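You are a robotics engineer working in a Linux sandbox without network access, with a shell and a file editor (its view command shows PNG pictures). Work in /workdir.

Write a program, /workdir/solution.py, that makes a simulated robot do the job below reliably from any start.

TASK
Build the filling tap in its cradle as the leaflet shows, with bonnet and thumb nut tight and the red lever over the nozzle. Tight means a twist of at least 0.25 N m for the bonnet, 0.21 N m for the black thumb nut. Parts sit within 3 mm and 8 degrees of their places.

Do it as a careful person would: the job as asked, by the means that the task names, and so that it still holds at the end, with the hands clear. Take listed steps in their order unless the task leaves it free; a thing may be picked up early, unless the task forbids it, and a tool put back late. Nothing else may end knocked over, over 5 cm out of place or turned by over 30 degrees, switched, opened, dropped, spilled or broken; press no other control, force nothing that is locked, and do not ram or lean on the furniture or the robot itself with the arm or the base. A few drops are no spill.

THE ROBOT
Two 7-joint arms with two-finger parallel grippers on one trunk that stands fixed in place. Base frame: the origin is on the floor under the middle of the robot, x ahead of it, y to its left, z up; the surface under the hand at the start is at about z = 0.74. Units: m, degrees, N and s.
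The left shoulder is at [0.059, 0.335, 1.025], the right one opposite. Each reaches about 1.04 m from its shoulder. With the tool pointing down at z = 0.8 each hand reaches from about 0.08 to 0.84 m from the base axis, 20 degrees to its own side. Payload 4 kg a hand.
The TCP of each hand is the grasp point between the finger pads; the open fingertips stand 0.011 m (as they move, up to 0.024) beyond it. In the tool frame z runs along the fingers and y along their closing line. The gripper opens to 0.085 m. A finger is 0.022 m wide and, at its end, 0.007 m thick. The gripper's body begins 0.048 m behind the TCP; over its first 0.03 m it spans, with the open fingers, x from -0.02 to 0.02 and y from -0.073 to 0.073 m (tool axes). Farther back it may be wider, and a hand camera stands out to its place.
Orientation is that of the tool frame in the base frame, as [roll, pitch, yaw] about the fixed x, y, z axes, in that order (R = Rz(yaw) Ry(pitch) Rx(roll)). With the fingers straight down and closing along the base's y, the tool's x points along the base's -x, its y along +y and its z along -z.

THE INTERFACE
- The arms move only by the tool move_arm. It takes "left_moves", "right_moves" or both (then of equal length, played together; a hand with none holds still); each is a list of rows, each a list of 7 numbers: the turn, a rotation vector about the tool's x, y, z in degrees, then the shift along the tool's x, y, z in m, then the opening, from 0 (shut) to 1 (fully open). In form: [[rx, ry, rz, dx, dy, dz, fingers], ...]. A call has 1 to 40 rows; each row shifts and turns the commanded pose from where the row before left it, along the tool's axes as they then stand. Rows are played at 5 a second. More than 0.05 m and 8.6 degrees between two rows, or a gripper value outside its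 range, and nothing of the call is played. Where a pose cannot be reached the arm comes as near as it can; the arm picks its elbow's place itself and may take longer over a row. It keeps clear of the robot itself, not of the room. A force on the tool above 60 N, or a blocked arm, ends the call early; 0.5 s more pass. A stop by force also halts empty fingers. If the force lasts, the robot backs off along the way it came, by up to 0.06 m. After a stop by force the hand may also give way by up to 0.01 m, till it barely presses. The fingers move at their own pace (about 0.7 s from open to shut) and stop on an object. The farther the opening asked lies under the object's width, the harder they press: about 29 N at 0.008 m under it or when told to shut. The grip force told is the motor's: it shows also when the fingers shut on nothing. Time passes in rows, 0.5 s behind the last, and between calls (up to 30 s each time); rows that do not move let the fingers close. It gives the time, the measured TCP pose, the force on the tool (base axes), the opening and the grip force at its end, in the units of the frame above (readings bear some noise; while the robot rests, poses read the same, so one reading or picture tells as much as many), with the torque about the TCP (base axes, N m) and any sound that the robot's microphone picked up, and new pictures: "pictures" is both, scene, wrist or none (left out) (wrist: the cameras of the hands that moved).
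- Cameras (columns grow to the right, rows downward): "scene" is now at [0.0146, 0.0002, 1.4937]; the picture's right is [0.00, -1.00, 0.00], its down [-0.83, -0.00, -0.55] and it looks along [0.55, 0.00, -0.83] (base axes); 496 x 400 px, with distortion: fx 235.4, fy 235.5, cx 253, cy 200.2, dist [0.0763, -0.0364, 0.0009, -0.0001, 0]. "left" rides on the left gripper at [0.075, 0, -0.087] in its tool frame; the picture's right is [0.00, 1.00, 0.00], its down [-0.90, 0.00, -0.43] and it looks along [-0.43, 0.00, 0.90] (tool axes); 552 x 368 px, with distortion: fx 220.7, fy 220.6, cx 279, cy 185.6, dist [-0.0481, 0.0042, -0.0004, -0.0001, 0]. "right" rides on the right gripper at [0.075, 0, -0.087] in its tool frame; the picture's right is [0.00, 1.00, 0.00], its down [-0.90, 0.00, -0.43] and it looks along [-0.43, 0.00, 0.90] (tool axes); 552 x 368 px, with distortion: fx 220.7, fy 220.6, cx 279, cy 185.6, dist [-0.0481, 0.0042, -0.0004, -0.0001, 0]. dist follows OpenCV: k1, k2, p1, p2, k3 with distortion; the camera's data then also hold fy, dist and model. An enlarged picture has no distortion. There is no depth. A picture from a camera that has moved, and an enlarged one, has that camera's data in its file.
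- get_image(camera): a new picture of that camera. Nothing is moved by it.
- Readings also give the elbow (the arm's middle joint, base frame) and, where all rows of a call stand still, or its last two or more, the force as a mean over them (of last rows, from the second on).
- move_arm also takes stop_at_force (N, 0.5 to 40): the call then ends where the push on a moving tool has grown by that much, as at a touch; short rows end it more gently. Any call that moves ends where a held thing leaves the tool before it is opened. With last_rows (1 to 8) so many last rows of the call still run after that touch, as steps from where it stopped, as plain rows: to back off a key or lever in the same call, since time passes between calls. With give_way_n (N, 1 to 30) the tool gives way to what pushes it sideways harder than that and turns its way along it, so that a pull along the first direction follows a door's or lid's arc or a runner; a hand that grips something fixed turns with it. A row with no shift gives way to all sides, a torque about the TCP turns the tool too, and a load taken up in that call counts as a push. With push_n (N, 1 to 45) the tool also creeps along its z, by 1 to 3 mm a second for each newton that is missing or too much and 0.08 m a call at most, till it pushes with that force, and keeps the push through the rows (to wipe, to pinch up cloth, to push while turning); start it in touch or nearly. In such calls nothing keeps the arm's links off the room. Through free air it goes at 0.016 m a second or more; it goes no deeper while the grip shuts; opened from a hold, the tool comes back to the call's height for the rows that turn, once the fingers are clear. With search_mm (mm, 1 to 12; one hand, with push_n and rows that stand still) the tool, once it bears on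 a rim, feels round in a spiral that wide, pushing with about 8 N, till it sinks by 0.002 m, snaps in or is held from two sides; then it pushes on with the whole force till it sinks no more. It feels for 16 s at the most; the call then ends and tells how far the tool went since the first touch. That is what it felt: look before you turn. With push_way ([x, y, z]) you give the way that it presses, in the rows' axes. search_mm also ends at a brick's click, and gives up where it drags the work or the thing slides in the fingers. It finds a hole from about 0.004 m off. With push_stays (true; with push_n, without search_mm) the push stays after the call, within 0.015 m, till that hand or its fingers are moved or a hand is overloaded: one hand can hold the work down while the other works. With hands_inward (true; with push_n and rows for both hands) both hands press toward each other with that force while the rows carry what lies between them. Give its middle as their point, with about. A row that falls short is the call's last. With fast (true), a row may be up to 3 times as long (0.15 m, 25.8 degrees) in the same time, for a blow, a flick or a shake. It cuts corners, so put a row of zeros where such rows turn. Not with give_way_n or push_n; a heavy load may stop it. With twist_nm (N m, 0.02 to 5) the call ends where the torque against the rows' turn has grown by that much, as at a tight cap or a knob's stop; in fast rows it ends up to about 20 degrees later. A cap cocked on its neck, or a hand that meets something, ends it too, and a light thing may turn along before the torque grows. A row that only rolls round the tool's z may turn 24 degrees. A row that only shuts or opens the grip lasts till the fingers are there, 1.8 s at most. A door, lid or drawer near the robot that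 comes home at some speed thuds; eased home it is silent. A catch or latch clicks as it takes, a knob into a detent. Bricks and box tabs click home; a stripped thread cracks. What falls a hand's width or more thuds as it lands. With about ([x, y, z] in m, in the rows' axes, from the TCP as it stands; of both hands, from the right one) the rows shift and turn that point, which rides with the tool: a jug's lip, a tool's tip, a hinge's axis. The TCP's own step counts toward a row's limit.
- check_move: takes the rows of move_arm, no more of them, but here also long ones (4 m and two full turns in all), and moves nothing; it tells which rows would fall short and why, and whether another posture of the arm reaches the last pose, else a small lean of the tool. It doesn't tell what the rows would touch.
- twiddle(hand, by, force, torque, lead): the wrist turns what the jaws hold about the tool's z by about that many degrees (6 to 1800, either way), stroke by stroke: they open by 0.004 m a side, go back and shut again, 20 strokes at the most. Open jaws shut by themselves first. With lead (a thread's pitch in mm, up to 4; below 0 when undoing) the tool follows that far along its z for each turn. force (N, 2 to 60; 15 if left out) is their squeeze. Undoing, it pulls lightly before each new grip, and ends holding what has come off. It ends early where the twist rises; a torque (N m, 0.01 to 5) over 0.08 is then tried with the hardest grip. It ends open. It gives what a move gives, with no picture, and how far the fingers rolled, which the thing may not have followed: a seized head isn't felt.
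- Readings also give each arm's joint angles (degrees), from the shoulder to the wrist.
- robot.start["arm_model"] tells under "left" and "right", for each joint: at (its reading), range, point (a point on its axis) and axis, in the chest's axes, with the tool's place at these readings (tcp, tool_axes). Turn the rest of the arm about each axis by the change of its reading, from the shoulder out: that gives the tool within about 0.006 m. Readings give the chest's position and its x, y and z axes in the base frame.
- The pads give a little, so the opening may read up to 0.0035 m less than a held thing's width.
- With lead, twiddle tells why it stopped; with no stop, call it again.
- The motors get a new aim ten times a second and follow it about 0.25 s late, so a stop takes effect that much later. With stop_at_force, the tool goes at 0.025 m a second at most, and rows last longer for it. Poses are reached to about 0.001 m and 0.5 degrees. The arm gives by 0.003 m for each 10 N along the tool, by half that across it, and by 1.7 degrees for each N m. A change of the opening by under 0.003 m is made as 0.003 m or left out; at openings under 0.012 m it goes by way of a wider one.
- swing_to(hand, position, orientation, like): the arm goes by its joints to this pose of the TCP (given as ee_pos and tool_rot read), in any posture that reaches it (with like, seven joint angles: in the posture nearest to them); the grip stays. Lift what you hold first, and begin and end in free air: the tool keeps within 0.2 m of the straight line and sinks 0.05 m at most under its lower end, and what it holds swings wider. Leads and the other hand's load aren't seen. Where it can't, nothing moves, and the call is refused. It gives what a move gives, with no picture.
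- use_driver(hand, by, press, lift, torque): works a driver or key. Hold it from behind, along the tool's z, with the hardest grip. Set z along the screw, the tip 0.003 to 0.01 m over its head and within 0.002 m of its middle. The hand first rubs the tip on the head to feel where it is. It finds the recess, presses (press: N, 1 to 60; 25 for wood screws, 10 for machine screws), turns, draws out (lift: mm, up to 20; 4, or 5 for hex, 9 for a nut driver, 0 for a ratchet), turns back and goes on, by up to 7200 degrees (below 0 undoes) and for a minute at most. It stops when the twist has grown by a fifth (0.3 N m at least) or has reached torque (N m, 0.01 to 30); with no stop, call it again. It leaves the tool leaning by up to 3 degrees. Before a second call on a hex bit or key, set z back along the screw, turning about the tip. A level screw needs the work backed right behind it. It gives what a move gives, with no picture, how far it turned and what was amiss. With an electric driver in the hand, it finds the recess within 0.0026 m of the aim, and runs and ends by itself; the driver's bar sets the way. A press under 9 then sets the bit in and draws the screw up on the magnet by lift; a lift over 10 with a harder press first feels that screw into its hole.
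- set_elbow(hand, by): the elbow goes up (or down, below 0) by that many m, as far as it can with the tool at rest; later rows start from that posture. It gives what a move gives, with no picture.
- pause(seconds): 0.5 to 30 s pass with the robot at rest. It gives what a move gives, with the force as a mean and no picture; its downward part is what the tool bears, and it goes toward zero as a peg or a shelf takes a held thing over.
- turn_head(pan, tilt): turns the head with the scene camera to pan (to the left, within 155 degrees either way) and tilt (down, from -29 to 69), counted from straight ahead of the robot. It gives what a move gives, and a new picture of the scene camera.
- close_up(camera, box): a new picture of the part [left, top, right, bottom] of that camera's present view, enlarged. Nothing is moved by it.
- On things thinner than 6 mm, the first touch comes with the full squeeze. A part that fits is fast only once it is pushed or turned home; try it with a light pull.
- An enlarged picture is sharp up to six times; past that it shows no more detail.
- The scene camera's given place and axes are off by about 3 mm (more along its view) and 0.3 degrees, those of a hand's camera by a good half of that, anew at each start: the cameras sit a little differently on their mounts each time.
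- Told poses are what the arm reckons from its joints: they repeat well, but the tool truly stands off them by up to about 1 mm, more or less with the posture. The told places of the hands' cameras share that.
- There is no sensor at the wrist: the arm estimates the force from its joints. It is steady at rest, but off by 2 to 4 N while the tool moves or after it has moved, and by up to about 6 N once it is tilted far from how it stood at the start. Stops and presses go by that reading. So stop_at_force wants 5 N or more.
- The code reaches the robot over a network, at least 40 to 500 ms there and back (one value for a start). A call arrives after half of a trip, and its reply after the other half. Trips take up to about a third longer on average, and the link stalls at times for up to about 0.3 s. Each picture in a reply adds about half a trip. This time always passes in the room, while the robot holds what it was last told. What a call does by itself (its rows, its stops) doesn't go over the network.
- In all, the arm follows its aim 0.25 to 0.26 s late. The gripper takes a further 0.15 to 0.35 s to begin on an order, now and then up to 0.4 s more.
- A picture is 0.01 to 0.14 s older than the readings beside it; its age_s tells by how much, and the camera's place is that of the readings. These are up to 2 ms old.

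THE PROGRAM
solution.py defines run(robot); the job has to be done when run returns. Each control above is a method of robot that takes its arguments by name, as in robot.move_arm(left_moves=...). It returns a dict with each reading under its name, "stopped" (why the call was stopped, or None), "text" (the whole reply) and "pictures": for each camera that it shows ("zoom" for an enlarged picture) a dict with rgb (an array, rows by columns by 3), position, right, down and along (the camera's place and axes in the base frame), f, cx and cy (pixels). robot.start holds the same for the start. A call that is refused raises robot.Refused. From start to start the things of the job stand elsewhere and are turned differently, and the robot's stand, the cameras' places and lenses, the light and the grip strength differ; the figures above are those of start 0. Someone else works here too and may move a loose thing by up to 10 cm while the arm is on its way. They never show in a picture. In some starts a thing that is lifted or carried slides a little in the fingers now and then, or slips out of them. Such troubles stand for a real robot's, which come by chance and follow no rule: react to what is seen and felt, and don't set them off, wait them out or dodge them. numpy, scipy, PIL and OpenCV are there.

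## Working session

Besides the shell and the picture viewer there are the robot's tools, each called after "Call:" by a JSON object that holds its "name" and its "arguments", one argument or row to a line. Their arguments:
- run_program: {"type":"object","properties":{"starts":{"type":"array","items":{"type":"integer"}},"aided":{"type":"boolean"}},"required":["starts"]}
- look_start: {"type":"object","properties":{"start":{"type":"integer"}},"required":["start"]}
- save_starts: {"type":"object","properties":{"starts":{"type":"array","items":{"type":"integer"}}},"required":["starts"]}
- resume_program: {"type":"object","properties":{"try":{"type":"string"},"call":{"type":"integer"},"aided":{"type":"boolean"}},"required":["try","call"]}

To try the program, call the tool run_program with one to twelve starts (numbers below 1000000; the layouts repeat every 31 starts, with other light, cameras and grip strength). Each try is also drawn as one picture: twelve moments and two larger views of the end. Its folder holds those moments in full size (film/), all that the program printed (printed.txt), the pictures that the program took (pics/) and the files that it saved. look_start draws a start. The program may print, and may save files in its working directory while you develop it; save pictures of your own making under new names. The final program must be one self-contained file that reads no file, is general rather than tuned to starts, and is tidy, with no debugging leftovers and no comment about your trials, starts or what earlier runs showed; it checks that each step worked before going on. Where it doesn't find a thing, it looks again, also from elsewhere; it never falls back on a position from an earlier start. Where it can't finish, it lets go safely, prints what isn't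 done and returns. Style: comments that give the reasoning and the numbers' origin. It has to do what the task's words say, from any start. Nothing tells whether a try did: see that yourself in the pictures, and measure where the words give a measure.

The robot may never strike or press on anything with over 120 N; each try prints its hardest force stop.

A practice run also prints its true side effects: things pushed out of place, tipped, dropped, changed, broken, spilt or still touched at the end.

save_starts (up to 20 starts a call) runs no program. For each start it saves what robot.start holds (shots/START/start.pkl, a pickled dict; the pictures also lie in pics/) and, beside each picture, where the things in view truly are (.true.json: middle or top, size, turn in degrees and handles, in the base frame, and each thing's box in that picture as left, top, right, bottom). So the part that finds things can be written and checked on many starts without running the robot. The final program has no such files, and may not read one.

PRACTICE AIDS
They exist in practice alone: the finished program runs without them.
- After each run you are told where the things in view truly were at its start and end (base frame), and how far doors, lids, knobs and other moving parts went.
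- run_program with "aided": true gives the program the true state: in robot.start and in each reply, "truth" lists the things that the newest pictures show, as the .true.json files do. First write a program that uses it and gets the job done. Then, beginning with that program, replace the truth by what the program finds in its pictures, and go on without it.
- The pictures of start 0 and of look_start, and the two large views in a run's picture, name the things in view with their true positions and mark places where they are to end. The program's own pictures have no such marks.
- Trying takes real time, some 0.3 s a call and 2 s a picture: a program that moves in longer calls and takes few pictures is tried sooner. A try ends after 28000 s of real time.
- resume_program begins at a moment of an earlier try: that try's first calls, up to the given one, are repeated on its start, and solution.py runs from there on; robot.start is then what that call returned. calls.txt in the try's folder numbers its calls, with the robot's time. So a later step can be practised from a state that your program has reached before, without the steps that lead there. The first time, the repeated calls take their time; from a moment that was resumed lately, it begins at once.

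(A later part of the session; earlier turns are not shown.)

Call:
{"name": "run_program", "arguments": {
  "starts": [38,39,42,43,44,45,47,48],
  "aided": false
}}

```text
start 38: the program ran to its end; ended at 1257 s after 624 calls; force stops 0; side effects: none; picture: runs/035_start38/film.png
truly, at the start (base frame, m): seat ring middle [0.617, 0.175, 0.766], turned -90.0 degrees; seat ring middle [0.617, 0.12, 0.766], turned -90.0 degrees; ball stem middle [0.616, -0.003, 0.8], turned -21.0 degrees; bonnet gasket middle [0.786, 0.155, 0.76], turned -90.0 degrees; stem packing middle [0.77, 0.211, 0.755], turned -25.0 degrees; gland collar middle [0.563, -0.028, 0.753], turned 132.0 degrees; lever washer middle [0.611, -0.075, 0.759], turned -90.0 degrees; red lever middle [0.611, -0.193, 0.762], turned -90.0 degrees; bonnet middle [0.733, -0.211, 0.762], turned 15.0 degrees; black thumb nut middle [0.821, -0.137, 0.756], turned -118.0 degrees; valve casting middle [0.711, -0.051, 0.796], turned -90.0 degrees; green work board middle [0.701, -0.05, 0.761], turned -90.0 degrees
truly, at the end (base frame, m): seat ring middle [0.711, -0.019, 0.777], turned -90.0 degrees; seat ring middle [0.71, -0.053, 0.777], turned -91.0 degrees; ball stem middle [0.711, -0.036, 0.806], turned -88.0 degrees; bonnet gasket middle [0.712, -0.036, 0.798], turned -83.0 degrees; stem packing middle [0.711, -0.037, 0.822], turned -6.0 degrees; gland collar middle [0.711, -0.037, 0.83], turned 134.0 degrees; lever washer middle [0.68, -0.268, 0.761], turned 180.0 degrees; red lever middle [0.659, -0.146, 0.754], turned -90.0 degrees; bonnet middle [0.711, -0.036, 0.812], turned 24.0 degrees; black thumb nut middle [0.76, -0.26, 0.756], turned -69.0 degrees
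The yellow packing: it slipped out of the fingers.
The yellow packing: it is not in the tap.
The red lever: it slipped out of the fingers.
The red lever: it slipped out of the fingers.
The red lever: no hand can get at it.
The red lever: the fingers closed to 0 mm, not to 22 mm.
The red lever: it is not where it was seen before.
The red lever: no hand can get at it.
The red lever: no hand can get at it.
The red lever: no hand can get at it.
The tap is not finished: the red lever is not as it should be. Parts that are not in it: red lever, washer, black thumb nut.
calls 624 sim 1257.4 real 1748 built 7

start 39: the program ran to its end; ended at 2169 s after 922 calls; force stops 0; side effects: none; picture: runs/035_start39/film.png
truly, at the start (base frame, m): seat ring middle [0.517, 0.175, 0.766], turned -90.0 degrees; seat ring middle [0.517, 0.12, 0.766], turned -90.0 degrees; ball stem middle [0.531, 0.068, 0.8], turned 134.0 degrees; bonnet gasket middle [0.686, 0.155, 0.76], turned -90.0 degrees; stem packing middle [0.554, 0.147, 0.755], turned 74.0 degrees; gland collar middle [0.468, -0.065, 0.753], turned -113.0 degrees; lever washer middle [0.511, -0.075, 0.759], turned -90.0 degrees; red lever middle [0.511, -0.193, 0.762], turned -90.0 degrees; bonnet middle [0.722, -0.115, 0.762], turned 166.0 degrees; black thumb nut middle [0.65, -0.197, 0.756], turned -139.0 degrees; valve casting middle [0.611, -0.051, 0.796], turned -90.0 degrees; green work board middle [0.601, -0.05, 0.761], turned -90.0 degrees
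truly, at the end (base frame, m): seat ring middle [0.612, -0.052, 0.777], turned -90.0 degrees; seat ring middle [0.611, -0.018, 0.777], turned -89.0 degrees; ball stem middle [0.611, -0.035, 0.806], turned 91.0 degrees; bonnet gasket middle [0.611, -0.035, 0.798], turned -77.0 degrees; stem packing middle [0.611, -0.036, 0.822], turned 105.0 degrees; gland collar middle [0.611, -0.036, 0.83], turned 145.0 degrees; lever washer middle [0.563, -0.075, 0.751], turned -92.0 degrees; red lever middle [0.612, -0.091, 0.832], turned -89.0 degrees; bonnet middle [0.611, -0.035, 0.812], turned -96.0 degrees; black thumb nut middle [0.681, -0.22, 0.756], turned -112.0 degrees
The red gasket: it slipped out of the fingers.
The brown collar: it slipped out of the fingers.
The brown collar: it is not in the tap.
The red lever: it slipped out of the fingers.
The washer: it is not where it was seen before.
The washer: it slipped out of the fingers.
The washer: the fingers closed to 0 mm, not to 22 mm.
The washer: the fingers closed to 0 mm, not to 22 mm.
The washer: no hand can get at it.
The washer: no hand can get at it.
The washer: no hand can get at it.
The washer: no hand can get at it.
The tap is not finished: the washer is not as it should be. Parts that are not in it: washer, black thumb nut.
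calls 922 sim 2169.3 real 3261 built 8

start 42: the program ran to its end; ended at 913 s after 403 calls; force stops 0; side effects: none; picture: runs/035_start42/film.png
truly, at the start (base frame, m): seat ring middle [0.567, 0.275, 0.766], turned -90.0 degrees; seat ring middle [0.567, 0.22, 0.766], turned -90.0 degrees; ball stem middle [0.572, 0.078, 0.8], turned 81.0 degrees; bonnet gasket middle [0.736, 0.255, 0.76], turned -90.0 degrees; stem packing middle [0.518, -0.062, 0.755], turned 111.0 degrees; gland collar middle [0.711, 0.316, 0.753], turned -178.0 degrees; lever washer middle [0.561, 0.025, 0.759], turned -90.0 degrees; red lever middle [0.561, -0.093, 0.762], turned -90.0 degrees; bonnet middle [0.749, -0.078, 0.762], turned 82.0 degrees; black thumb nut middle [0.764, 0.149, 0.756], turned -126.0 degrees; valve casting middle [0.661, 0.049, 0.796], turned -90.0 degrees; green work board middle [0.651, 0.05, 0.761], turned -90.0 degrees
truly, at the end (base frame, m): seat ring middle [0.66, 0.049, 0.777], turned -90.0 degrees; seat ring middle [0.661, 0.082, 0.777], turned -90.0 degrees; ball stem middle [0.663, 0.067, 0.806], turned 90.0 degrees; bonnet gasket middle [0.662, 0.065, 0.799], turned -108.0 degrees; stem packing middle [0.518, -0.062, 0.755], turned 111.0 degrees; gland collar middle [0.711, 0.316, 0.753], turned -178.0 degrees; lever washer middle [0.561, 0.025, 0.759], turned -90.0 degrees; red lever middle [0.561, -0.093, 0.762], turned -90.0 degrees; bonnet middle [0.647, 0.056, 0.826], turned 131.0 degrees; black thumb nut middle [0.764, 0.149, 0.756], turned -126.0 degrees; blue water sample middle [0.446, -0.695, 0.754], turned -178.0 degrees
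The blue seat ring: it slipped out of the fingers.
The bonnet: the fingers closed to 0 mm, not to 44 mm.
The bonnet: it slipped out of the fingers.
The bonnet: it is not in the tap.
The bonnet: it is not where it was seen before.
The bonnet: it is not to be seen.
The bonnet: it is not to be seen.
The bonnet: it is not where it was seen before.
The bonnet: it is not to be seen.
The tap is not finished: the bonnet is not as it should be. Parts that are not in it: yellow packing, brown collar, red lever, washer, black thumb nut.
calls 403 sim 913.3 real 1047 built 5

start 43: the program ran to its end; ended at 1123 s after 471 calls; force stops 1, the hardest at 60 N; side effects: none; picture: runs/035_start43/film.png
truly, at the start (base frame, m): seat ring middle [0.517, 0.175, 0.766], turned -90.0 degrees; seat ring middle [0.517, 0.12, 0.766], turned -90.0 degrees; ball stem middle [0.625, 0.199, 0.8], turned -169.0 degrees; bonnet gasket middle [0.686, 0.155, 0.76], turned -90.0 degrees; stem packing middle [0.553, 0.073, 0.755], turned 74.0 degrees; gland collar middle [0.476, -0.123, 0.753], turned -17.0 degrees; lever washer middle [0.511, -0.075, 0.759], turned -90.0 degrees; red lever middle [0.511, -0.193, 0.762], turned -90.0 degrees; bonnet middle [0.724, -0.164, 0.762], turned 82.0 degrees; black thumb nut middle [0.582, -0.183, 0.756], turned 41.0 degrees; valve casting middle [0.611, -0.051, 0.796], turned -90.0 degrees; green work board middle [0.601, -0.05, 0.761], turned -90.0 degrees
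truly, at the end (base frame, m): 
The red gasket: it slipped out of the fingers.
The bonnet: it slipped out of the fingers.
The yellow packing: it slipped out of the fingers.
The brown collar: it slipped out of the fingers.
The brown collar: the fingers closed to 0 mm, not to 26 mm.
The washer: it is not where it was seen before.
The washer: the fingers closed to 0 mm, not to 22 mm.
The black thumb nut: it slipped out of the fingers.
The black thumb nut: it is not in the tap.
solution.py:1692: UserWarning: Gimbal lock detected. Setting third angle to zero since it is not possible to uniquely determine all angles.
  if name=='search' and lost: log('  found %.0fs'%(time.process_time()-t0),*['%s %s%s;'%(p.name.split()[-1],None if p.where is None else rel(p.where)[:4].round().astype(int),' FALLEN'*(p.stance is p.fallen)) for p in lost])
solution.py:1662: UserWarning: Gimbal lock detected. Setting third angle to zero since it is not possible to uniquely determine all angles.
  D.n+=1;n=shape_name(shape);log('fit#%d'%D.n,n,'%.2f'%s,rel(w),'spread',spread,'pics',[v.index for v in views])
The black thumb nut: it is not where it was seen before.
The black thumb nut: it is not where it was seen before.
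The black thumb nut: no hand can get at it.
The black thumb nut: no hand can get at it.
The black thumb nut: no hand can get at it.
The black thumb nut: no hand can get at it.
The tap is not finished: the black thumb nut is not as it should be. Parts that are not in it: black thumb nut.
calls 471 sim 1122.3 real 1616 built 9

start 44: the program ran to its end; ended at 2321 s after 929 calls; force stops 0; side effects: none; picture: runs/035_start44/film.png
truly, at the start (base frame, m): seat ring middle [0.567, 0.225, 0.766], turned -90.0 degrees; seat ring middle [0.567, 0.17, 0.766], turned -90.0 degrees; ball stem middle [0.516, 0.076, 0.8], turned -133.0 degrees; bonnet gasket middle [0.736, 0.205, 0.76], turned -90.0 degrees; stem packing middle [0.517, 0.153, 0.755], turned -48.0 degrees; gland collar middle [0.609, -0.255, 0.753], turned -31.0 degrees; lever washer middle [0.561, -0.025, 0.759], turned -90.0 degrees; red lever middle [0.561, -0.143, 0.762], turned -90.0 degrees; bonnet middle [0.756, -0.029, 0.762], turned -62.0 degrees; black thumb nut middle [0.731, -0.115, 0.756], turned 66.0 degrees; valve casting middle [0.661, -0.001, 0.796], turned -90.0 degrees; green work board middle [0.651, 0.0, 0.761], turned -90.0 degrees
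truly, at the end (base frame, m): seat ring middle [0.662, 0.032, 0.777], turned -91.0 degrees; seat ring middle [0.662, -0.001, 0.777], turned -90.0 degrees; ball stem middle [0.661, 0.016, 0.805], turned -91.0 degrees; bonnet gasket middle [0.662, 0.015, 0.798], turned -105.0 degrees; stem packing middle [0.661, 0.016, 0.822], turned 139.0 degrees; gland collar middle [0.618, -0.006, 0.753], turned -108.0 degrees; lever washer middle [0.551, -0.249, 0.751], turned -180.0 degrees; red lever middle [0.679, -0.204, 0.754], turned -165.0 degrees; bonnet middle [0.661, 0.015, 0.812], turned -96.0 degrees; black thumb nut middle [0.632, -0.15, 0.756], turned 74.0 degrees; blue water sample middle [0.447, -0.745, 0.754], turned -178.0 degrees
The yellow packing: it slipped out of the fingers.
The brown collar: it slipped out of the fingers.
The brown collar: no hand can get at it.
The brown collar: the fingers closed to 0 mm, not to 30 mm.
The brown collar: it slipped out of the fingers.
The brown collar: no hand can get at it.
The brown collar: no hand can get at it.
The brown collar: no hand can get at it.
The brown collar: no hand can get at it.
The tap is not finished: the brown collar is not as it should be. Parts that are not in it: brown collar, red lever, washer, black thumb nut.
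calls 929 sim 2321.2 real 3240 built 6

start 45: the program ran to its end; ended at 1151 s after 509 calls; force stops 0; side effects: none; picture: runs/035_start45/film.png
truly, at the start (base frame, m): seat ring middle [0.517, 0.275, 0.766], turned -90.0 degrees; seat ring middle [0.517, 0.22, 0.766], turned -90.0 degrees; ball stem middle [0.487, 0.157, 0.8], turned -14.0 degrees; bonnet gasket middle [0.686, 0.255, 0.76], turned -90.0 degrees; stem packing middle [0.468, -0.119, 0.755], turned -90.0 degrees; gland collar middle [0.47, -0.063, 0.753], turned 90.0 degrees; lever washer middle [0.511, 0.025, 0.759], turned -90.0 degrees; red lever middle [0.511, -0.093, 0.762], turned -90.0 degrees; bonnet middle [0.727, 0.005, 0.762], turned 12.0 degrees; black thumb nut middle [0.673, -0.148, 0.756], turned 152.0 degrees; valve casting middle [0.611, 0.049, 0.796], turned -90.0 degrees; green work board middle [0.601, 0.05, 0.761], turned -90.0 degrees
truly, at the end (base frame, m): seat ring middle [0.61, 0.048, 0.777], turned -91.0 degrees; seat ring middle [0.611, 0.083, 0.777], turned -91.0 degrees; ball stem middle [0.611, 0.065, 0.806], turned -96.0 degrees; bonnet gasket middle [0.611, 0.065, 0.798], turned -121.0 degrees; gland collar middle [0.611, 0.065, 0.83], turned 57.0 degrees; lever washer middle [0.612, 0.065, 0.844], turned 61.0 degrees; red lever middle [0.612, 0.01, 0.838], turned -89.0 degrees; bonnet middle [0.611, 0.065, 0.812], turned -37.0 degrees; black thumb nut middle [0.611, 0.064, 0.852], turned 165.0 degrees; blue water sample middle [0.397, -0.695, 0.754], turned -178.0 degrees
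The yellow packing: it slipped out of the fingers.
The washer: it slipped out of the fingers.
The washer: the fingers closed to 0 mm, not to 22 mm.
The washer: the fingers closed to 0 mm, not to 22 mm.
The washer: the fingers closed to 0 mm, not to 22 mm.
The black thumb nut: it slipped out of the fingers.
The tap is built.
calls 509 sim 1151.3 real 2040 built 10

start 47: the program ran to its end; ended at 1676 s after 706 calls; force stops 0; side effects: none; picture: runs/035_start47/film.png
truly, at the start (base frame, m): seat ring middle [0.517, 0.225, 0.766], turned -90.0 degrees; seat ring middle [0.517, 0.17, 0.766], turned -90.0 degrees; ball stem middle [0.599, 0.255, 0.8], turned 104.0 degrees; bonnet gasket middle [0.686, 0.205, 0.76], turned -90.0 degrees; stem packing middle [0.472, 0.021, 0.755], turned 150.0 degrees; gland collar middle [0.556, 0.129, 0.753], turned -137.0 degrees; lever washer middle [0.511, -0.025, 0.759], turned -90.0 degrees; red lever middle [0.511, -0.143, 0.762], turned -90.0 degrees; bonnet middle [0.712, -0.12, 0.762], turned 34.0 degrees; black thumb nut middle [0.6, -0.145, 0.756], turned 26.0 degrees; valve casting middle [0.611, -0.001, 0.796], turned -90.0 degrees; green work board middle [0.601, 0.0, 0.761], turned -90.0 degrees
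truly, at the end (base frame, m): seat ring middle [0.612, -0.001, 0.777], turned -90.0 degrees; seat ring middle [0.612, 0.032, 0.777], turned -89.0 degrees; ball stem middle [0.611, 0.015, 0.805], turned 90.0 degrees; bonnet gasket middle [0.603, 0.021, 0.808], turned -126.0 degrees; stem packing middle [0.48, -0.167, 0.755], turned 171.0 degrees; gland collar middle [0.642, -0.21, 0.753], turned 149.0 degrees; lever washer middle [0.481, 0.09, 0.751], turned -44.0 degrees; red lever middle [0.581, -0.189, 0.754], turned -44.0 degrees; bonnet middle [0.712, -0.12, 0.762], turned 34.0 degrees; black thumb nut middle [0.6, -0.145, 0.756], turned 26.0 degrees; blue water sample middle [0.397, -0.745, 0.754], turned -178.0 degrees
The red gasket: it slipped out of the fingers.
The red gasket: it is not in the tap.
The red gasket: no hand can get at it.
The red gasket: no hand can get at it.
The red gasket: no hand can get at it.
The red gasket: it slipped out of the fingers.
The red gasket: it slipped out of the fingers.
The red gasket: it slipped out of the fingers.
The tap is not finished: the red gasket is not as it should be. Parts that are not in it: red gasket, bonnet, yellow packing, brown collar, red lever, washer, black thumb nut.
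calls 706 sim 1675.5 real 2165 built 3

start 48: the program ran to its end; ended at 993 s after 412 calls; force stops 0; side effects: none; picture: runs/035_start48/film.png
truly, at the start (base frame, m): seat ring middle [0.517, 0.275, 0.766], turned -90.0 degrees; seat ring middle [0.517, 0.22, 0.766], turned -90.0 degrees; ball stem middle [0.467, 0.174, 0.8], turned -114.0 degrees; bonnet gasket middle [0.686, 0.255, 0.76], turned -90.0 degrees; stem packing middle [0.503, 0.131, 0.755], turned -176.0 degrees; gland collar middle [0.574, -0.083, 0.753], turned -87.0 degrees; lever washer middle [0.511, 0.025, 0.759], turned -90.0 degrees; red lever middle [0.511, -0.093, 0.762], turned -90.0 degrees; bonnet middle [0.723, -0.126, 0.762], turned -164.0 degrees; black thumb nut middle [0.728, 0.069, 0.756], turned -25.0 degrees; valve casting middle [0.611, 0.049, 0.796], turned -90.0 degrees; green work board middle [0.601, 0.05, 0.761], turned -90.0 degrees
truly, at the end (base frame, m): seat ring middle [0.612, 0.048, 0.777], turned -89.0 degrees; seat ring middle [0.611, 0.082, 0.777], turned -90.0 degrees; ball stem middle [0.611, 0.064, 0.805], turned -90.0 degrees; bonnet gasket middle [0.612, 0.065, 0.799], turned -121.0 degrees; stem packing middle [0.503, 0.131, 0.755], turned -176.0 degrees; gland collar middle [0.574, -0.083, 0.753], turned -87.0 degrees; lever washer middle [0.474, 0.004, 0.752], turned -54.0 degrees; red lever middle [0.508, -0.104, 0.762], turned -84.0 degrees; bonnet middle [0.49, -0.015, 0.764], turned 161.0 degrees; black thumb nut middle [0.728, 0.069, 0.756], turned -25.0 degrees; blue water sample middle [0.396, -0.695, 0.754], turned -178.0 degrees
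The bonnet: it slipped out of the fingers.
The bonnet: it is not where it was seen before.
The bonnet: it is not to be seen.
The bonnet: it is not to be seen.
The bonnet: it is not where it was seen before.
The bonnet: it is not to be seen.
The bonnet: it is not in the tap.
The bonnet: it is not to be seen.
The tap is not finished: the bonnet is not as it should be. Parts that are not in it: yellow packing, brown collar, red lever, washer, black thumb nut.
calls 412 sim 993.3 real 1157 built 5
```

```bash
cd /workdir && ls && cat mk.sh && wc -l src/*.py && ls runs | tail -20
```

```text
dev
lay.py
mk.sh
pics
runs
shots
solution.py
src
start0
#!/bin/bash
# mk.sh [dev suffix files]: concatenates the program
cd /workdir && cat src/[1-5]_*.py "$@" > solution.py && python3 -m py_compile solution.py && rm -rf __pycache__ && wc -l solution.py
  122 src/1_head.py
  268 src/2_seeing.py
  252 src/3_parts.py
  226 src/4_arm.py
  723 src/5_job.py
 1591 total
030_start46
031_start32
031_start33
031_start34
031_start35
031_start36
031_start38
031_start41
031_start46
032_start35
033_start35
034_start35
035_start38
035_start39
035_start42
035_start43
035_start44
035_start45
035_start47
035_start48
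```

```bash
cd /workdir && cat src/1_head.py src/2_*.py
```

```text
"""Builds the filling tap in its cradle, in the leaflet's order.

Lengths are in mm and angles in degrees. A pose is a 4 x 4 matrix in the robot's base frame.
The "site" is the frame of the work board: its origin lies on the board's top under the middle
of the casting's bowl, x runs along the nozzle, y toward the leaflet and z up. The sizes of the
parts and fixtures were measured in enlarged pictures; where they stand is found anew each time.
"""
from contextlib import suppress
from dataclasses import dataclass

import cv2
import numpy as np
from numpy.linalg import inv, norm
from scipy.spatial.transform import Rotation


class Trouble(Exception):
    """A step did not work out; the text says what was seen or felt."""


class Blocked(Trouble):
    """There is no way for a hand to get at something."""


# ---------------------------------------------------------------------------- geometry

def pose(x=0., y=0., z=0., yaw=0., pitch=0., roll=0.):
    """The pose with this shift and the turn Rz(yaw) Ry(pitch) Rx(roll); arrays give many poses."""
    values = np.stack(np.broadcast_arrays(x, y, z, yaw, pitch, roll), -1).astype(float)
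    flat = values.reshape(-1, 6)
    result = np.tile(np.eye(4), (len(flat), 1, 1))
    result[:, :3, :3] = Rotation.from_euler("ZYX", flat[:, 3:], degrees=True).as_matrix()
    result[:, :3, 3] = flat[:, :3]
    return result.reshape(values.shape[:-1] + (4, 4))


def carry(poses, points):
    """Points given in a pose's own frame, in the frame outside it."""
    return points @ np.swapaxes(poses[..., :3, :3], -1, -2) + poses[..., None, :3, 3]


def raised(poses, by):
    return pose(z=by) @ poses


def turned(start, vector):
    """The pose turned about its own origin by a rotation vector in the outer frame."""
    result = start.copy()
    result[:3, :3] = Rotation.from_rotvec(vector, degrees=True).as_matrix() @ start[:3, :3]
    return result


def difference(start, end):
    """The rotation vector and the shift that lead from one pose to another, in the first's axes."""
    step = inv(start) @ end
    return Rotation.from_matrix(step[:3, :3]).as_rotvec(degrees=True), step[:3, 3]


def wrap(angle, period=360.):
    return (angle + period / 2) % period - period / 2


def bearing(vector):
    return np.degrees(np.arctan2(vector[..., 1], vector[..., 0]))


def yaw_of(poses):
    return bearing(poses[..., :3, 0])


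def tilt_of(poses):
    return np.degrees(np.arccos(np.clip(poses[..., 2, 2], -1, 1)))


def unit(vectors):
    return vectors / np.maximum(norm(vectors, axis=-1, keepdims=True), 1e-9)


def grid(*axes):
    """Every combination of the values, one per row."""
    return np.stack(np.meshgrid(*axes, indexing="ij"), -1).reshape(-1, len(axes))


def span(low, high, step):
    """Even steps of at most this size from low to high, both included."""
    return np.linspace(low, high, int(np.ceil((high - low) / step)) + 1)


# Solids are functions that give the distance of points from them, below 0 inside. They tell both
# what hides an edge from a camera and what a hand would run into.

def block(xs, ys, zs, yaw=0.):
    low, high = np.sort([xs, ys, zs]).T
    axes = pose(yaw=yaw)[:3, :3]
    return lambda points: (abs(points @ axes - (low + high) / 2) - (high - low) / 2).max(-1)


def tube(radius, bottom, top, bore=-np.inf, at=(0., 0.)):
    def distance(points):
        out = norm(points[..., :2] - at, axis=-1)
        return np.maximum(np.maximum(out - radius, bore - out),
                          np.maximum(points[..., 2] - top, bottom - points[..., 2]))
    return distance


def union(solids):
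    return lambda points: np.min([solid(points) for solid in solids], axis=0)


def bounded(solid, middle, radius):
    """The same solid, quicker: far from the circle that it stands in, that circle will do."""
    def distance(points):
        result = norm(points[..., :2] - middle, axis=-1) - radius
        near = result < 15
        result[near] = solid(points[near])
        return result
    return distance


def placed(solid, where):
    back = inv(where)
    return lambda points: solid(points @ back[:3, :3].T + back[:3, 3])


# ---------------------------------------------------------------------------- seeing
#
# Everything is found the same way: the edges of its known shape are drawn into the picture for
# many trial poses, and the pose whose edges lie best on the picture's edges wins. Edges hold up
# under any light, also on polished metal; colour only helps to tell the parts apart.

CLUTTER = .25       # the score that mere clutter reaches near a given place
SEEN = .33          # the score from which a fit counts
FOUND = .38         # the same for the best fit in a whole picture, where there is more clutter to choose from


def circle(radius, z, where=np.eye(4)):
    """Points of a sharp edge, each with the edge's direction."""
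    angles = span(0, 2 * np.pi, min(1.5 / radius, .25))[1:]
    out = np.c_[np.cos(angles), np.sin(angles), 0 * angles]
    return np.c_[carry(where, radius * out + [0, 0, z]), np.cross([0, 0, 1], out) @ where[:3, :3].T]


def stroke(*corners, step=1.5):
    """The same for straight edges from corner to corner."""
    pieces = []
    for start, end in zip(np.array(corners[:-1], float), np.array(corners[1:], float)):
        points = start + span(0, 1, step / norm(end - start))[1:-1, None] * (end - start)
        pieces.append(np.c_[points, np.tile(unit(end - start), (len(points), 1))])
    return np.vstack(pieces)


def rectangle(xs, ys, z, step=1.5):
    return stroke(*[(xs[i], ys[j], z) for i, j in ((0, 0), (1, 0), (1, 1), (0, 1), (0, 0))], step=step)


def barrel(radius, bottom, top, step=2.):
    """Points of a round face, each with its normal. Those seen at a graze form its outline."""
    angles, heights = grid(np.radians(np.arange(0, 360, 5)), span(bottom, top, step)).T
    out = np.c_[np.cos(angles), np.sin(angles), 0 * angles]
    return np.c_[radius * out + np.outer(heights, [0, 0, 1]), out]


def sphere(radius, count=1500):
    heights, angles = np.linspace(-1, 1, count), np.arange(count) * np.pi * (3 - np.sqrt(5))
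    out = np.c_[np.sqrt(1 - heights[:, None] ** 2) * np.c_[np.cos(angles), np.sin(angles)], heights]
    return np.c_[radius * out, out]


class Shape:
    """What a thing looks like: sharp edges, round faces, its body, and spots of its colour."""

    def __init__(self, edges, faces=(), solids=(), colour=None, spots=()):
        self.edges = np.vstack(edges)
        self.faces = np.vstack([np.empty((0, 6)), *faces])
        self.solid = union(solids)
        self.colour = colour
        self.spots = np.vstack([np.empty((0, 3)), *[spot[:, :3] for spot in spots]])
        self.points = np.vstack([self.edges, self.faces[::5]])[:, :3]
        self.radius = norm(self.points, axis=1).max()


# Ranges of hue (degrees), saturation and brightness, wide enough for a colour cast and for glare.
COLOURS = {"green": ((85, 185), (.2, 1), (.05, 1)),
           "blue": ((195, 240), (.45, 1), (.12, 1)),
           "yellow": ((36, 72), (.45, 1), (.15, 1)),
           "brown": ((8, 40), (.45, 1), (.12, 1)),
           "red": ((-25, 20), (.3, 1), (.15, 1)),
           "black": ((0, 360), (0, .4), (0, .5)),
           "steel": ((0, 360), (0, .4), (.12, 1))}
GREY = ("steel", "black")       # much else has these colours too


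def camera_pose(picture):
    """A picture's camera as a pose: x to the right, y down and z along the view."""
    result = np.eye(4)
    axes = np.array([picture["right"], picture["down"], picture["along"]]).T
    result[:3, :3] = Rotation.from_matrix(axes).as_matrix()
    result[:3, 3] = 1000 * np.array(picture["position"])
    return result


def close_up(robot, name, lens, camera, points, margin):
    """Enlarges the part of a camera's view that holds these points, and a margin in mm round them.
    Enlarged pictures have no distortion."""
    local = carry(inv(camera), np.reshape(points, (-1, 3)))
    pixels = lens["f"] * local[:, :2] / local[:, 2:] + [lens["cx"], lens["cy"]]
    size = np.array(lens["rgb"].shape[1::-1])
    needed = np.ptp(pixels, axis=0) + 2 * margin * lens["f"] / local[:, 2].mean()
    half = size / 2 * np.clip((needed / size).max(), 1 / 6, 1)      # sharp up to 6 times
    middle = np.clip((pixels.min(0) + pixels.max(0)) / 2, half, size - half)
    box = np.rint(np.r_[middle - half, middle + half]).astype(int).tolist()
    return robot.close_up(camera=name, box=box)["pictures"]["zoom"]


class View:
    """An enlarged picture with its camera, and the solids that may stand in front of things."""

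    def __init__(self, picture, error=0., screens=()):
        camera = camera_pose(picture)
        self.axes, self.eye = camera[:3, :3], camera[:3, 3] + error
        self.f, self.middle = picture["f"], np.array([picture["cx"], picture["cy"]])
        self.rgb = picture["rgb"].astype(np.float32)
        self.size = np.array(self.rgb.shape[1::-1])
        self.screens = list(screens)
        self.maps = {}

    def pixels(self, points):
        local = (points - self.eye) @ self.axes
        return local[..., :2] / local[..., 2:] * self.f + self.middle

    def on_level(self, pixels, z):
        """The points at height z that these pixels show."""
        rays = np.c_[(pixels - self.middle) / self.f, np.ones(len(pixels))] @ self.axes.T
        return self.eye + rays * ((z - self.eye[2]) / rays[:, 2])[:, None]

    def pixel_size(self, point):
        return (point - self.eye) @ self.axes[:, 2] / self.f

    def mask(self, colour):
        if colour not in self.maps:
            hue, saturation, value = cv2.split(cv2.cvtColor(
                cv2.GaussianBlur(self.rgb, (0, 0), 1) / 255, cv2.COLOR_RGB2HSV))
            hues, saturations, values = COLOURS[colour]
            inside = (((hue - hues[0]) % 360 <= hues[1] - hues[0])
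                      & (saturations[0] <= saturation) & (saturation <= saturations[1])
                      & (values[0] <= value) & (value <= values[1]))
            if colour != "green":
                inside &= self.mask("green") == 0
            self.maps[colour] = inside.astype(np.float32)
        return self.maps[colour]

    def edge_map(self, blur):
        """Each pixel's edge as a vector at twice its angle, so that light-to-dark and
        dark-to-light count alike. Its length is near 1 on any edge that stands out of the grain."""
        if blur not in self.maps:
            image = cv2.GaussianBlur(np.log(self.rgb + 20), (0, 0), blur)
            field = ((cv2.Sobel(image, -1, 1, 0) + 1j * cv2.Sobel(image, -1, 0, 1)) ** 2).sum(-1)
            strength = np.sqrt(abs(field)).astype(np.float32)
            nearby = cv2.dilate(strength, np.ones((2 * int(1.5 * blur + 1) + 1,) * 2))
            field /= strength * (nearby + 2.5 * np.median(strength)) + 1e-9
            self.maps[blur] = np.dstack([field.real, field.imag]).astype(np.float32)
        return self.maps[blur]

    @staticmethod
    def sample(image, pixels):
        """The image's values at a table of pixels, 0 outside it."""
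        pixels = pixels.astype(np.float32)
        return np.hstack([cv2.remap(image, pixels[:, first:first + 30000], None, cv2.INTER_LINEAR)
                          for first in range(0, pixels.shape[1], 30000)])

    @staticmethod
    def rays(points, eye):
        """Points along the lines of sight: on their first 100 mm, and where a hand's fingers may be."""
        way = unit(eye - points)[:, None]
        left = np.minimum(np.arange(50., 150, 4)[:, None], norm(eye - points, axis=1)[:, None, None] - .5)
        return np.hstack([points[:, None] + way * np.r_[.5, 1:12, 12:100:2.5][:, None], eye - way * left])

    def unscreened(self, points):
        rays = self.rays(points, self.eye)
        return np.all([(screen(rays) > 0).all(1) for screen in self.screens] + [np.full(len(rays), True)], 0)

    def own_outline(self, shape, where):
        """The edges that the shape would show in this pose with nothing else in the way."""
        eye = carry(inv(where), self.eye[None])
        points, normals = shape.faces[:, :3], shape.faces[:, 3:]
        toward = unit(eye - points)
        grazing = abs((toward * normals).sum(1)) < .044     # half the 5 degrees between a barrel's points
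        edges = np.vstack([shape.edges, np.c_[points, unit(np.cross(normals, toward))][grazing]])
        return edges[(shape.solid(self.rays(edges[:, :3], eye)) > -.15).all(1)]

    def outline(self, shape, where):
        edges = self.own_outline(shape, where)
        return edges[self.unscreened(carry(where, edges[:, :3]))]

    def shown(self, shape, where):
        """The share of the shape's outline that lies in the picture with nothing in front of it."""
        pixels = self.pixels(carry(where, self.outline(shape, where)[:, :3]))
        return ((0 < pixels) & (pixels < self.size)).all(1).sum() / max(len(self.own_outline(shape, where)), 1)

    def agreement(self, edges, poses, blur):
        """For each pose and edge point: 1 on a like edge of the picture, about 0 elsewhere."""
        at = self.pixels(carry(poses, edges[:, :3]))
        x, y = np.moveaxis(unit(self.pixels(carry(poses, edges[:, :3] + edges[:, 3:])) - at), -1, 0)
        found = self.sample(self.edge_map(blur), at)
        return found[..., 0] * (y * y - x * x) - found[..., 1] * 2 * x * y

    def coloured(self, shape, where):
        """The share of the shape's unscreened spots that have its colour."""
        spots = carry(where, shape.spots)
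        spots = spots[self.unscreened(spots)]
        return float(self.sample(self.mask(shape.colour), self.pixels(spots)[None]).mean()) if len(spots) else 0.


def fit(views, shape, guess, spread, frame=None):
    """The best pose near a guess, and its score from 0 to 1. The spread gives how far x, y, z,
    yaw, pitch and roll may differ, in a frame that stands upright in the guess unless it is given.

    A wide draw on blurred edges picks the right hill; differential evolution then climbs it on
    ever sharper ones."""
    rng = np.random.default_rng(0)
    spread = np.array(spread, float)
    frame = pose(*guess[:3, 3]) if frame is None else frame
    rest = inv(frame) @ guess
    crowd = rng.uniform(-1, 1, (min(12 * 5 ** np.count_nonzero(spread), 3000), 6))
    crowd[0] = 0
    best, counts = guess, []
    for smear in (.6, .25, 0):    # mm
        seen = [(view, view.outline(shape, best),
                 round(max(smear / view.pixel_size(best[:3, 3]), 1.) * 2) / 2) for view in views]
        seen = [entry for entry in seen if len(entry[1]) > 10]
        if not seen:
            return guess, 0.
        counts.append(sum(len(edges) for _, edges, _ in seen))

        def rate(trials):
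            poses = frame @ pose(*(trials * spread).T) @ rest
            return np.hstack([view.agreement(edges, poses, blur) for view, edges, blur in seen]).mean(1)

        scores = rate(crowd)
        order = np.argsort(-scores)[:40]
        crowd, scores = crowd[order], scores[order]
        for _ in range(20):
            leaders = np.argsort(-scores)[rng.integers(6, size=len(crowd))]
            one, other = rng.integers(len(crowd), size=(2, len(crowd)))
            trials = np.clip(crowd + .6 * (crowd[leaders] - crowd) + .7 * (crowd[one] - crowd[other]), -1, 1)
            new = rate(trials)
            crowd[new > scores], scores[new > scores] = trials[new > scores], new[new > scores]
        winner = crowd[scores.argmax()]
        best = frame @ pose(*winner * spread) @ rest
        crowd = np.clip(winner + rng.normal(size=(200, 6)) * rng.uniform(0, .15, (200, 1)), -1, 1)
        crowd[0] = winner
    # A pose that hides behind something must not win on the few edges that are left of it.
    return best, float(scores.max()) * min(1.5 * counts[-1] / counts[0], 1)


def refit(views, shape, guess, likely, possible, slack, frame=None):
    """A fit within the likely spread, unless one within the possible spread is clearly better and
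    lies over slack mm from it. The narrow fit is the more exact, as pictures say little about depth."""
    near, near_score = fit(views, shape, guess, likely, frame)
    far, far_score = fit(views, shape, guess, possible, frame)
    apart = placed(shape.solid, near)(carry(far, shape.points)).max()
    return far if far_score > near_score + .06 and apart > slack else near, max(near_score, far_score)


def scan(view, shape, rests, allowed):
    """The likeliest places of a shape anywhere in a picture, best first. The rests are the ways
    it may lie, as poses at their heights; allowed tells at which points."""
    found = []
    for rest in rests:
        height = rest[2, 3]
        size = view.pixel_size(view.on_level(view.size[None] / 2, height)[0])
        blur = float(np.clip(round(2.4 / size) / 2, 1.5, 8))     # about 1.2 mm
        pixels = grid(*[np.arange(0, side, 1.5 * blur) for side in view.size])
        points = view.on_level(pixels, height)
        keep = np.flatnonzero(allowed(points, rest))
        spots = shape.spots[::len(shape.spots) // 8] @ rest[:3, :3].T
        for spot in spots[:2], spots:      # two spots weed out most places
            if len(keep):
                colour = view.sample(view.mask(shape.colour), view.pixels(points[keep] + spot[:, None]))
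                keep = keep[colour.mean(0) > .4]
        tiles = (3 * pixels[keep] // view.size) @ [1, 3]     # the outline differs over the picture
        for tile in np.unique(tiles):
            poses = np.tile(rest, ((tiles == tile).sum(), 1, 1))
            poses[:, :3, 3] = points[keep[tiles == tile]]
            edges = view.own_outline(shape, poses.mean(0))
            for count, best in (24, 100), (len(edges), 1):
                scores = view.agreement(edges[np.linspace(0, len(edges) - 1, count).astype(int)], poses, blur).mean(1)
                poses = poses[np.argsort(-scores)[:best]]
            found.append((scores.max(), poses[0]))
    return [where for score, where in sorted(found, key=lambda entry: -entry[0]) if score > .2]
```

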